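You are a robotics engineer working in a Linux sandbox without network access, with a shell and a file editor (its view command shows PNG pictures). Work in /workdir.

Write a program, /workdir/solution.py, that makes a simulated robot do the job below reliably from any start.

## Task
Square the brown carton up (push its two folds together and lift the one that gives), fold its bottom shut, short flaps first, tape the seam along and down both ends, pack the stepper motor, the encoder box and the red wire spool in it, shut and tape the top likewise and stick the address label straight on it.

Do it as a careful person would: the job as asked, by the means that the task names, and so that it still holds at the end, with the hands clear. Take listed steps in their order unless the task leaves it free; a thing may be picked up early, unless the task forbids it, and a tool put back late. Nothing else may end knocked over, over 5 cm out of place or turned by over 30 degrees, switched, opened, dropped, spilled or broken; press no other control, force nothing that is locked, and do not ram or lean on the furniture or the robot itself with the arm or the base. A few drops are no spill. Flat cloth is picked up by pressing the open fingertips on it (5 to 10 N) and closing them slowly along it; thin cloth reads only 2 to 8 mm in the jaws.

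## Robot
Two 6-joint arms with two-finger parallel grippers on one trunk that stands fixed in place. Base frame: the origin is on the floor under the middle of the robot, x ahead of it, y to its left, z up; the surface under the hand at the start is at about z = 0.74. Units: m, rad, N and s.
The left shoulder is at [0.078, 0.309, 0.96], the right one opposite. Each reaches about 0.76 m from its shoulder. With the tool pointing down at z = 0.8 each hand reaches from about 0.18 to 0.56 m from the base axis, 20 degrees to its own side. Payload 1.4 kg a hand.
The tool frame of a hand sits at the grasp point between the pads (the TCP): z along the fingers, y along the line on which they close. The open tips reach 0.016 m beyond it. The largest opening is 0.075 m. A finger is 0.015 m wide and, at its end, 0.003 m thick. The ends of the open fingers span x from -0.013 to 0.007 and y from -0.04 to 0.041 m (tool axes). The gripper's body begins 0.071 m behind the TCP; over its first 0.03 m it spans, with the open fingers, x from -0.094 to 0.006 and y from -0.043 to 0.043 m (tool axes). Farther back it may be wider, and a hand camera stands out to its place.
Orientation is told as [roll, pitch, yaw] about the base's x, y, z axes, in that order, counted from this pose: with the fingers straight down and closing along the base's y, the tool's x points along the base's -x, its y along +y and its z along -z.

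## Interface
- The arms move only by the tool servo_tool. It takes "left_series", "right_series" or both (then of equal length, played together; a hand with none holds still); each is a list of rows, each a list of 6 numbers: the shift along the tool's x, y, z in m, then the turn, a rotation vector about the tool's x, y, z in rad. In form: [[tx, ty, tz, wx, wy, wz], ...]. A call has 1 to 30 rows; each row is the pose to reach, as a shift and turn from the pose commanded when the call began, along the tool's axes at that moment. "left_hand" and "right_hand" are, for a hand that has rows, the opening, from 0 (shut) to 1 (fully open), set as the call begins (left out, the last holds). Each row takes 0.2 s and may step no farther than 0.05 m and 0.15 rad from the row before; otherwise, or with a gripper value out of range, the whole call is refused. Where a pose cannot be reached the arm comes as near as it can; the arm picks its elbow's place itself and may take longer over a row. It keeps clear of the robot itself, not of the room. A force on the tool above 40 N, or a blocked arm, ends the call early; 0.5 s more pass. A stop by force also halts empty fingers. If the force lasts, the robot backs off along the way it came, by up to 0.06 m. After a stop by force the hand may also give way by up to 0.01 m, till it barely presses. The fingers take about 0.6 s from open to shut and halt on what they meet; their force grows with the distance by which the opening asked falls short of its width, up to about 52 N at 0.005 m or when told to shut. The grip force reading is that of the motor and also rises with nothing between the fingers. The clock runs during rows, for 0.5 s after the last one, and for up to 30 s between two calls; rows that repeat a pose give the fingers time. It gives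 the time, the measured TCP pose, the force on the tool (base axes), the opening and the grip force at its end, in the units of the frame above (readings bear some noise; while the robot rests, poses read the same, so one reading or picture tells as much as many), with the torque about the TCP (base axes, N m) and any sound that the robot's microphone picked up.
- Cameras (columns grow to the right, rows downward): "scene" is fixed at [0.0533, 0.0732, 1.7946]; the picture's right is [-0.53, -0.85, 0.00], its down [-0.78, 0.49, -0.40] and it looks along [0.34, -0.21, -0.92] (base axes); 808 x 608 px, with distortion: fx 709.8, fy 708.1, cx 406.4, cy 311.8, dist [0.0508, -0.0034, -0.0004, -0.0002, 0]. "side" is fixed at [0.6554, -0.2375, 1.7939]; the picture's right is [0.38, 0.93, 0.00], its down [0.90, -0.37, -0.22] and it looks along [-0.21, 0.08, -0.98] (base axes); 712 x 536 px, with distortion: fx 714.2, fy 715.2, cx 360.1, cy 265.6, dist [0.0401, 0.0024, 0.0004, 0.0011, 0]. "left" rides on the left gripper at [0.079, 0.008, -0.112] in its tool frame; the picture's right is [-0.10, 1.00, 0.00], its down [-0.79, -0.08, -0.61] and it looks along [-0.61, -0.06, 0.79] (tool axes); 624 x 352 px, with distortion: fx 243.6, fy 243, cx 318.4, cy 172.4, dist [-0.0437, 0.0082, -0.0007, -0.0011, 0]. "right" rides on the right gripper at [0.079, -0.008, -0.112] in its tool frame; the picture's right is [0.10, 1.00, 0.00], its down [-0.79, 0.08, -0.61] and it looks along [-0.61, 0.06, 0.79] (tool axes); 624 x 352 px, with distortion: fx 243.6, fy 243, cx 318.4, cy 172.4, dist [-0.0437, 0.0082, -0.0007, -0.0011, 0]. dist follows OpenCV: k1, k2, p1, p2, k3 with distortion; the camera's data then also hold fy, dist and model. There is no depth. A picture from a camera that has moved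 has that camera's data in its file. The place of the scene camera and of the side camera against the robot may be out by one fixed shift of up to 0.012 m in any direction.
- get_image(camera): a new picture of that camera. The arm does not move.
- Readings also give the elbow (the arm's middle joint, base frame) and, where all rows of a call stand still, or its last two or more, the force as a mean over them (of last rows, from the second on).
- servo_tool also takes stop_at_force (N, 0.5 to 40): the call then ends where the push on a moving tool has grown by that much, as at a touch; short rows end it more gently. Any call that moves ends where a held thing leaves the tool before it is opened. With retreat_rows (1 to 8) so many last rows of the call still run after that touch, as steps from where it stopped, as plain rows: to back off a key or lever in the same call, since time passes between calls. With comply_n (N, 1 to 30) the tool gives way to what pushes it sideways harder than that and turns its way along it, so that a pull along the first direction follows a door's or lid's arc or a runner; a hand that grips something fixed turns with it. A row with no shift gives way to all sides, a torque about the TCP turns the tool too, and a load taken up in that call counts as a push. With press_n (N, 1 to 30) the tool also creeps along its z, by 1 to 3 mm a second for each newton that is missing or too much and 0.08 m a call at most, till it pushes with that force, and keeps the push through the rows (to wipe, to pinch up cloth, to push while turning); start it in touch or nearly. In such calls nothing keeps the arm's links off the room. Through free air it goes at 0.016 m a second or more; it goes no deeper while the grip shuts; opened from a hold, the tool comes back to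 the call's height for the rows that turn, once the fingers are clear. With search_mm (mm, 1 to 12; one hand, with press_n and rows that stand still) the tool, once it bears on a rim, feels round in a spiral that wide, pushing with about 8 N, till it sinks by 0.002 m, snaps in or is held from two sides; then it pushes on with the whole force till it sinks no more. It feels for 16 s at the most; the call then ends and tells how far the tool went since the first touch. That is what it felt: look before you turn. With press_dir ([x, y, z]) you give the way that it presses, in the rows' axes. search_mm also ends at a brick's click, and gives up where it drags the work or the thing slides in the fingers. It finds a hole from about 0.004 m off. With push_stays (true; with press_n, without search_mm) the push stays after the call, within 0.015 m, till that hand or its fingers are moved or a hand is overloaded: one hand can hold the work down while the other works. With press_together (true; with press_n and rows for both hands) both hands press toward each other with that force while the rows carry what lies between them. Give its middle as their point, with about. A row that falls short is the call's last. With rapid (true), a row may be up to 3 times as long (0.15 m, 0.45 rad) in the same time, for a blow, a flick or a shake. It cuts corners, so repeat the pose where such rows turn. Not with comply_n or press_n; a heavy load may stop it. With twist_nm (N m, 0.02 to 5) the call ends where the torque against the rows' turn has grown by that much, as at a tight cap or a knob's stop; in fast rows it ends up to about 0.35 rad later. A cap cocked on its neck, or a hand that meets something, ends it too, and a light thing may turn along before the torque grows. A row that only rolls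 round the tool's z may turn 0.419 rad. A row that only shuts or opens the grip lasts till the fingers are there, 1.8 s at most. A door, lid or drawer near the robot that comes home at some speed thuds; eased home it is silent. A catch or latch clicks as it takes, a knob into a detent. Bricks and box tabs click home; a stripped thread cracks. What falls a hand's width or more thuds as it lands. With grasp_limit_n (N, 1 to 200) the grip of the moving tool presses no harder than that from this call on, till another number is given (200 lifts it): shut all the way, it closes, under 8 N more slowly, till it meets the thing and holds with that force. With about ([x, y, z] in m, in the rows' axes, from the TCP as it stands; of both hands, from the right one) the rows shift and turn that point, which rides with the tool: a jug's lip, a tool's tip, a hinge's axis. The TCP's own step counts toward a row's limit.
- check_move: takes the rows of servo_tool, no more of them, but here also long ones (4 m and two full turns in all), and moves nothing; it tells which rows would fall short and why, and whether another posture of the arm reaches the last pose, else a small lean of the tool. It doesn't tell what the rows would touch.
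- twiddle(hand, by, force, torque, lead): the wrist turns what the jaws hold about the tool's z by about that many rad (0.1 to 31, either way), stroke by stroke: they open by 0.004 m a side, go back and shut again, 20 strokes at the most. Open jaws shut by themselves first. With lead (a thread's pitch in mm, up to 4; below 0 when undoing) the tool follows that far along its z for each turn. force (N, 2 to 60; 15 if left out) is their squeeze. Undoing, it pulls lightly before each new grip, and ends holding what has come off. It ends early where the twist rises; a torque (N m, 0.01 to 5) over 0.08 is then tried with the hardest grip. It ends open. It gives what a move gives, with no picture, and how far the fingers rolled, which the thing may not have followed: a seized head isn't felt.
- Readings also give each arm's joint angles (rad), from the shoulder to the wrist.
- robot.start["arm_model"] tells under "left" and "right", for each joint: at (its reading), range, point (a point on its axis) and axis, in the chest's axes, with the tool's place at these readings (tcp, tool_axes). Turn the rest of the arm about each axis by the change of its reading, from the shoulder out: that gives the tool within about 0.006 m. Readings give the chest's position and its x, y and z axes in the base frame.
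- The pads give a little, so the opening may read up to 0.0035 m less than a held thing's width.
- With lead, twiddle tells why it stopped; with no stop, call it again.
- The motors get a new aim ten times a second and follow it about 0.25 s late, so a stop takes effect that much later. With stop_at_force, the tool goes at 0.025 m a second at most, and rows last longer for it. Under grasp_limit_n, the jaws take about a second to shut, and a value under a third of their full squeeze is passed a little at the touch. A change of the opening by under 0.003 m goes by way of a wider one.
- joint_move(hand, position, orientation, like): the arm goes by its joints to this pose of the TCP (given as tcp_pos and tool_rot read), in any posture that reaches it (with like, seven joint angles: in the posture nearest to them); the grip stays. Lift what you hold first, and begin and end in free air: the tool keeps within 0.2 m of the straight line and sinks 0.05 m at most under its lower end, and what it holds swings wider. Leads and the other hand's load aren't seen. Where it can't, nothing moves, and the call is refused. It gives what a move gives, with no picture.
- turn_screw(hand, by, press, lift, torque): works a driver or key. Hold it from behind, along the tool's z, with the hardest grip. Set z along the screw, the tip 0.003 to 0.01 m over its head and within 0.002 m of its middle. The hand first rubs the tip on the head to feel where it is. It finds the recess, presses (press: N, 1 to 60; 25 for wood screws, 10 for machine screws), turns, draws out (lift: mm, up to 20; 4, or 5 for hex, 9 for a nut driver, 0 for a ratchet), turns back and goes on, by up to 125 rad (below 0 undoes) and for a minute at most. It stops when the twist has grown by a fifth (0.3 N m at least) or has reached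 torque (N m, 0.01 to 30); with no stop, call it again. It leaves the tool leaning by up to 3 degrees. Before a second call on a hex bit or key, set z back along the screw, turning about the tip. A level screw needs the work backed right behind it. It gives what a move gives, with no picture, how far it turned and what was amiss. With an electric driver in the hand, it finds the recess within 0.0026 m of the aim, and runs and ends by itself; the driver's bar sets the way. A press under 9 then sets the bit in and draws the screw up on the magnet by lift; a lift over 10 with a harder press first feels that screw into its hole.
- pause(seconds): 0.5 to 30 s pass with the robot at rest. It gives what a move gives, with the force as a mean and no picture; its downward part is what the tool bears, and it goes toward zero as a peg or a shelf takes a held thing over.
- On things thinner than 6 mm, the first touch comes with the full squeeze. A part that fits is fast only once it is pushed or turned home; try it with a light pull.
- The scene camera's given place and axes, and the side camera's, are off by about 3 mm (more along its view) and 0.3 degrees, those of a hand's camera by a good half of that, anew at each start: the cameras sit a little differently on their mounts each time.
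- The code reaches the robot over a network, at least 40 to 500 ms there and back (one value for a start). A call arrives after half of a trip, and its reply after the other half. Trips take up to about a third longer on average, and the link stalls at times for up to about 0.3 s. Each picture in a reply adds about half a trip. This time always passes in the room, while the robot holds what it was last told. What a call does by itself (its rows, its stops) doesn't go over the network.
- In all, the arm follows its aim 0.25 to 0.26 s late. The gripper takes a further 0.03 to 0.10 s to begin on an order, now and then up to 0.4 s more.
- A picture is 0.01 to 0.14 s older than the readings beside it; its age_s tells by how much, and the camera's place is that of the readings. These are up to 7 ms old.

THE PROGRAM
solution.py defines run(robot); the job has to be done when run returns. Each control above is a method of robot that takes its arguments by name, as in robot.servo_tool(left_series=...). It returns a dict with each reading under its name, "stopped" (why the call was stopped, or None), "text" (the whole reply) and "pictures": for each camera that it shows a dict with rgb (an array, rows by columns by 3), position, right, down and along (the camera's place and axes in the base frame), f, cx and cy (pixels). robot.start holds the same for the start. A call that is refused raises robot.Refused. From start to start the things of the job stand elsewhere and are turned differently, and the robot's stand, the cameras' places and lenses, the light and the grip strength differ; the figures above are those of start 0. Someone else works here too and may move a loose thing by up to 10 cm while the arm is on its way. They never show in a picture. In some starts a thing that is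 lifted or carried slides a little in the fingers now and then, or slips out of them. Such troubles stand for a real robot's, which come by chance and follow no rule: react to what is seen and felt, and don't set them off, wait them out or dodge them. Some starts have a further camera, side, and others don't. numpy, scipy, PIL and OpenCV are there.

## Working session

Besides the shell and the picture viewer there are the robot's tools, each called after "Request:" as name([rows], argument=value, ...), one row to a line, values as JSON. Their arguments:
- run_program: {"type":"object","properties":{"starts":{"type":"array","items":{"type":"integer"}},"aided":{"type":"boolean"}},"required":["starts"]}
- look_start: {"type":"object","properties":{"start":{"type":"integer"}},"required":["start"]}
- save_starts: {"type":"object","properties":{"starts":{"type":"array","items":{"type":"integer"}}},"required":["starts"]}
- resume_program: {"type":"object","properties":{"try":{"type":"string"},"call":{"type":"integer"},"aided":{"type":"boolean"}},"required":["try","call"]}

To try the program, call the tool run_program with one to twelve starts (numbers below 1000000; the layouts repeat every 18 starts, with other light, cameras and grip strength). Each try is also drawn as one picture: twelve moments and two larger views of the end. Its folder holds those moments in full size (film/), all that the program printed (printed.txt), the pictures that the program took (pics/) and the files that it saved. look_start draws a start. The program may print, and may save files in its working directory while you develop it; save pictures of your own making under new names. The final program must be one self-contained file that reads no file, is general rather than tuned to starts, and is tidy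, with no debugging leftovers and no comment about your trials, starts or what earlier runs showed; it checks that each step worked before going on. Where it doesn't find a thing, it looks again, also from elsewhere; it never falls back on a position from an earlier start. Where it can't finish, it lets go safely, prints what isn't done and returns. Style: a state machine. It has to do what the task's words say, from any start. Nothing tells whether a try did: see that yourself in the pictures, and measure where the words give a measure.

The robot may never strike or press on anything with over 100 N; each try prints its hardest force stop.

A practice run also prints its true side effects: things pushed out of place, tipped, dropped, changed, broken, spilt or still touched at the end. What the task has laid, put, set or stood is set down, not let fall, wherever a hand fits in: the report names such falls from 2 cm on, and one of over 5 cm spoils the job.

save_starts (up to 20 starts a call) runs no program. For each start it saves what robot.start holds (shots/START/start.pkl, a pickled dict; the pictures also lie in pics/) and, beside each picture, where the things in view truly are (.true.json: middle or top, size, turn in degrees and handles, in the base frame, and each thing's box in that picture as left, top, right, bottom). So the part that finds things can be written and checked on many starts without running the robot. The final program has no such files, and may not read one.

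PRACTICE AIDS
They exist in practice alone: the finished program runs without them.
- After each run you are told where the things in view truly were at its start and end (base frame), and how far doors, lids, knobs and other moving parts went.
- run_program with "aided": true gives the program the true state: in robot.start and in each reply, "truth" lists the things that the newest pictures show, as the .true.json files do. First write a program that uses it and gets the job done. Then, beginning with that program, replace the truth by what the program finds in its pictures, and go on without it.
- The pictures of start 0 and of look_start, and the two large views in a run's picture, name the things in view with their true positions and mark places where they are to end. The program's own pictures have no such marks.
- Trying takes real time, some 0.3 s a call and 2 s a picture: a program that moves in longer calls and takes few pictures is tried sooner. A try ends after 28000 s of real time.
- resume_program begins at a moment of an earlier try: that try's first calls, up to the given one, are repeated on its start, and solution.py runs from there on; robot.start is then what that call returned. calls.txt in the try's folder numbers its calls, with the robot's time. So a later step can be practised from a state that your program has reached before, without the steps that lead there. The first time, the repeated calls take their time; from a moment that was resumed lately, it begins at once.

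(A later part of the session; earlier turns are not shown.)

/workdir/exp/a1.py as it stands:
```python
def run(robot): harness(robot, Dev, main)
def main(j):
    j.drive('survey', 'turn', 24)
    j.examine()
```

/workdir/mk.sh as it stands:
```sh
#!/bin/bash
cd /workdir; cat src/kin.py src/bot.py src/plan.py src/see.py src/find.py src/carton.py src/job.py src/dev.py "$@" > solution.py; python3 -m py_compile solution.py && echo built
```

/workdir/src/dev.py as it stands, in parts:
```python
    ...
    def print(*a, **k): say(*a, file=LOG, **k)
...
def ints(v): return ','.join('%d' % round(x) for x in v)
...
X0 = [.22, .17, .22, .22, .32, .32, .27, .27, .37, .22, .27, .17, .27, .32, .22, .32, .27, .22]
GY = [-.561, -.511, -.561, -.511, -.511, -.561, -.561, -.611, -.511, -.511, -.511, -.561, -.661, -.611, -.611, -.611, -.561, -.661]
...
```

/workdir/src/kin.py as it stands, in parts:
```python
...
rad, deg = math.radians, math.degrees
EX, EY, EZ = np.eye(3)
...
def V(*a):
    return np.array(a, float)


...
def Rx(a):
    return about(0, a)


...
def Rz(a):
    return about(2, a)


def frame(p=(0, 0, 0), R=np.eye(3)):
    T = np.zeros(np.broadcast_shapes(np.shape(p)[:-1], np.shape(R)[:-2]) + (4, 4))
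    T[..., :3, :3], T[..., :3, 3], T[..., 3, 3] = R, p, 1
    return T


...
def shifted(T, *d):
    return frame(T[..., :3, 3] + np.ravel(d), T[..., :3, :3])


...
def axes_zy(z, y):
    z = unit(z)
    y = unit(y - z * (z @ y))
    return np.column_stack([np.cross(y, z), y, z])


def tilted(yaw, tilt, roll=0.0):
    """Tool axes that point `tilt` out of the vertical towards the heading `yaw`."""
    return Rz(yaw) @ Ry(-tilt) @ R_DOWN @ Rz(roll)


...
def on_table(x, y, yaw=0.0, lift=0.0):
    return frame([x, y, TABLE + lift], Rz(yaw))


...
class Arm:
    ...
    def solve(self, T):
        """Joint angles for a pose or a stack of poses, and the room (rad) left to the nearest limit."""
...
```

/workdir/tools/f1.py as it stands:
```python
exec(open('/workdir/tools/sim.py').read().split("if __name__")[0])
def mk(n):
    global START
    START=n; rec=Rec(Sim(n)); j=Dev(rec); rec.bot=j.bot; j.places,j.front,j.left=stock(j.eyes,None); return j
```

```bash
cd /workdir && ./mk.sh exp/a1.py && cat > /tmp/d2.py <<'EOF'
exec(open('/workdir/tools/f1.py').read())
ROLLER=V(.141,-.0495,.029)
def GR(al,gx=-.06): return frame([gx,-.017,.023],tilted(0,rad(al))@Rz(math.pi)) if 0 else frame([gx,-.017,.023],axes_zy(V(math.sin(rad(al)),0,-math.cos(rad(al))),-EY))
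def gun_at(S,x,z,phi,y=0.):
    c,s=math.cos(rad(phi)),math.sin(rad(phi)); R=np.column_stack([(-c,0,-s),(-s,0,c),(0,1,0)])
    return S@frame(V(x,y,z)-R@ROLLER,R)
j=mk(0); a=j.bot.arm['right']
for al in (20,10):
  print('alpha',al)
  for x0,gy in sorted(set(zip(X0,GY))):
    G=on_table(x0+.224,gy,rad(10)); T=G@GR(al); s=''
    for lean in (0,-8,8):
        rs=[min(a.solve(shifted(frame(T[:3,3],Rz(rad(10+t))@Rx(rad(lean))@Rz(-rad(10))@T[:3,:3]),0,0,h))[1] for h in (0,.07)) for t in range(0,60,2)]
        ok=[2*i for i,r in enumerate(rs) if r>.08]; s+=' %s'%((ok[0],ok[-1]) if ok else None,)
    print(x0,gy,s,ints(np.degrees(a.solve(frame(T[:3,3],Rz(rad(24))@T[:3,:3]))[0])))
WAY=[(-.17,-.055,86),(-.1255,-.055,86),(-.1255,.02,86),(-.07,.016,80),(.02,.016,66),(.1,.016,44),(.1255,-.055,40),(.1255,-.052,82),(.17,-.045,50),(.17,.05,60)]
for z in (.911,.835):
  for x in (.38,.43,.48):
    for yaw in (112,120,128):
        S=frame([x,-.155,z],Rz(rad(yaw))); print(z,x,yaw,np.array([a.solve(gun_at(S,*w)@GR(20))[1] for w in WAY]).round(2))
EOF
python3 /tmp/d2.py
```

```text
built
alpha 20
0.17 -0.561  (0, 58) (0, 58) (0, 58) -60,45,100,36,-20,86
0.17 -0.511  (4, 58) (4, 58) (2, 58) -56,39,113,28,-20,90
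0.22 -0.661  (0, 28) (0, 42) (0, 16) -61,70,51,61,-20,85
0.22 -0.611  (2, 48) (2, 58) (2, 32) -58,58,75,48,-20,88
0.22 -0.561  (6, 58) (6, 58) (4, 50) -54,50,91,38,-20,92
0.22 -0.511  (10, 58) (10, 58) (10, 58) -50,43,105,30,-20,96
0.27 -0.661  (4, 18) (4, 32) (2, 4) -56,82,26,72,-20,90
0.27 -0.611  (6, 38) (6, 50) (6, 24) -53,64,62,53,-20,93
0.27 -0.561  (10, 56) (10, 58) (10, 40) -49,55,81,42,-20,97
0.27 -0.511  (14, 58) (16, 58) (14, 54) -45,48,95,33,-20,102
0.32 -0.611  (10, 24) (12, 38) (10, 10) -49,74,42,61,-20,98
0.32 -0.561  (14, 42) (16, 54) (14, 28) -45,62,66,47,-20,102
0.32 -0.511  (20, 58) (20, 58) (18, 42) -40,54,82,38,-19,107
0.37 -0.511  (22, 40) (22, 54) (22, 28) -36,63,66,45,-19,111
alpha 10
0.17 -0.561  (2, 58) (4, 58) (2, 58) -56,43,100,37,-10,90
0.17 -0.511  (6, 58) (8, 58) (6, 58) -52,36,113,30,-10,94
0.22 -0.661  (0, 32) (2, 52) (0, 10) -58,67,53,61,-10,88
0.22 -0.611  (4, 58) (4, 58) (2, 34) -55,56,75,49,-10,91
0.22 -0.561  (8, 58) (8, 58) (6, 58) -51,48,91,41,-10,95
0.22 -0.511  (12, 58) (14, 58) (12, 58) -46,41,104,34,-10,100
0.27 -0.661  (6, 14) (6, 36) None -53,81,25,74,-10,93
0.27 -0.611  (8, 40) (10, 58) (8, 18) -50,63,60,55,-10,96
0.27 -0.561  (12, 58) (14, 58) (12, 40) -46,54,78,46,-10,100
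0.27 -0.511  (18, 58) (18, 58) (16, 58) -41,47,92,38,-10,105
0.32 -0.611  (12, 18) (14, 40) None -46,75,36,67,-10,100
0.32 -0.561  (16, 42) (18, 58) (16, 22) -42,62,62,53,-10,104
0.32 -0.511  (22, 58) (22, 58) (20, 40) -37,55,77,45,-9,109
0.37 -0.511  (24, 38) (24, 58) None -34,64,58,54,-9,113
0.911 0.38 112 [0.55 0.47 0.78 0.68 0.71 0.39 0.32 0.53 0.38 0.49]
0.911 0.38 120 [0.66 0.56 0.86 0.71 0.64 0.46 0.38 0.45 0.43 0.56]
0.911 0.38 128 [0.72 0.66 0.8  0.75 0.59 0.53 0.43 0.39 0.48 0.63]
0.911 0.43 112 [0.7  0.62 0.92 0.79 0.78 0.5  0.42 0.61 0.47 0.59]
0.911 0.43 120 [0.84 0.72 0.95 0.83 0.72 0.59 0.49 0.53 0.54 0.68]
0.911 0.43 128 [0.75 0.82 0.82 0.89 0.67 0.64 0.49 0.46 0.62 0.78]
0.911 0.48 112 [0.89 0.79 1.09 0.94 0.9  0.6  0.52 0.73 0.57 0.69]
0.911 0.48 120 [0.89 0.91 0.97 0.99 0.83 0.71 0.61 0.64 0.65 0.8 ]
0.911 0.48 128 [0.77 0.84 0.84 1.03 0.78 0.68 0.52 0.57 0.65 0.91]
0.835 0.38 112 [0.3  0.21 0.47 0.36 0.41 0.39 0.32 0.28 0.38 0.49]
0.835 0.38 120 [0.43 0.31 0.55 0.39 0.34 0.46 0.38 0.19 0.43 0.56]
0.835 0.38 128 [0.56 0.42 0.65 0.44 0.28 0.39 0.36 0.11 0.45 0.63]
0.835 0.43 112 [0.48 0.38 0.61 0.49 0.5  0.5  0.42 0.37 0.47 0.59]
0.835 0.43 120 [0.62 0.49 0.71 0.53 0.42 0.59 0.49 0.28 0.54 0.68]
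0.835 0.43 128 [0.75 0.61 0.82 0.59 0.37 0.4  0.35 0.21 0.44 0.66]
0.835 0.48 112 [0.68 0.57 0.79 0.65 0.62 0.6  0.52 0.5  0.57 0.69]
0.835 0.48 120 [0.83 0.7  0.91 0.7  0.55 0.65 0.61 0.41 0.65 0.8 ]
0.835 0.48 128 [0.77 0.83 0.84 0.77 0.49 0.46 0.39 0.33 0.47 0.7 ]
```

```bash
cd /workdir && wc -l src/*.py && cat mk.sh
```

```text
  167 src/base0.py
  124 src/bot.py
   55 src/carton.py
  106 src/dev.py
  195 src/find.py
  550 src/job.py
  209 src/kin.py
  121 src/plan.py
  248 src/see.py
 1775 total
#!/bin/bash
cd /workdir; cat src/kin.py src/bot.py src/plan.py src/see.py src/find.py src/carton.py src/job.py src/dev.py "$@" > solution.py; python3 -m py_compile solution.py && echo built
```

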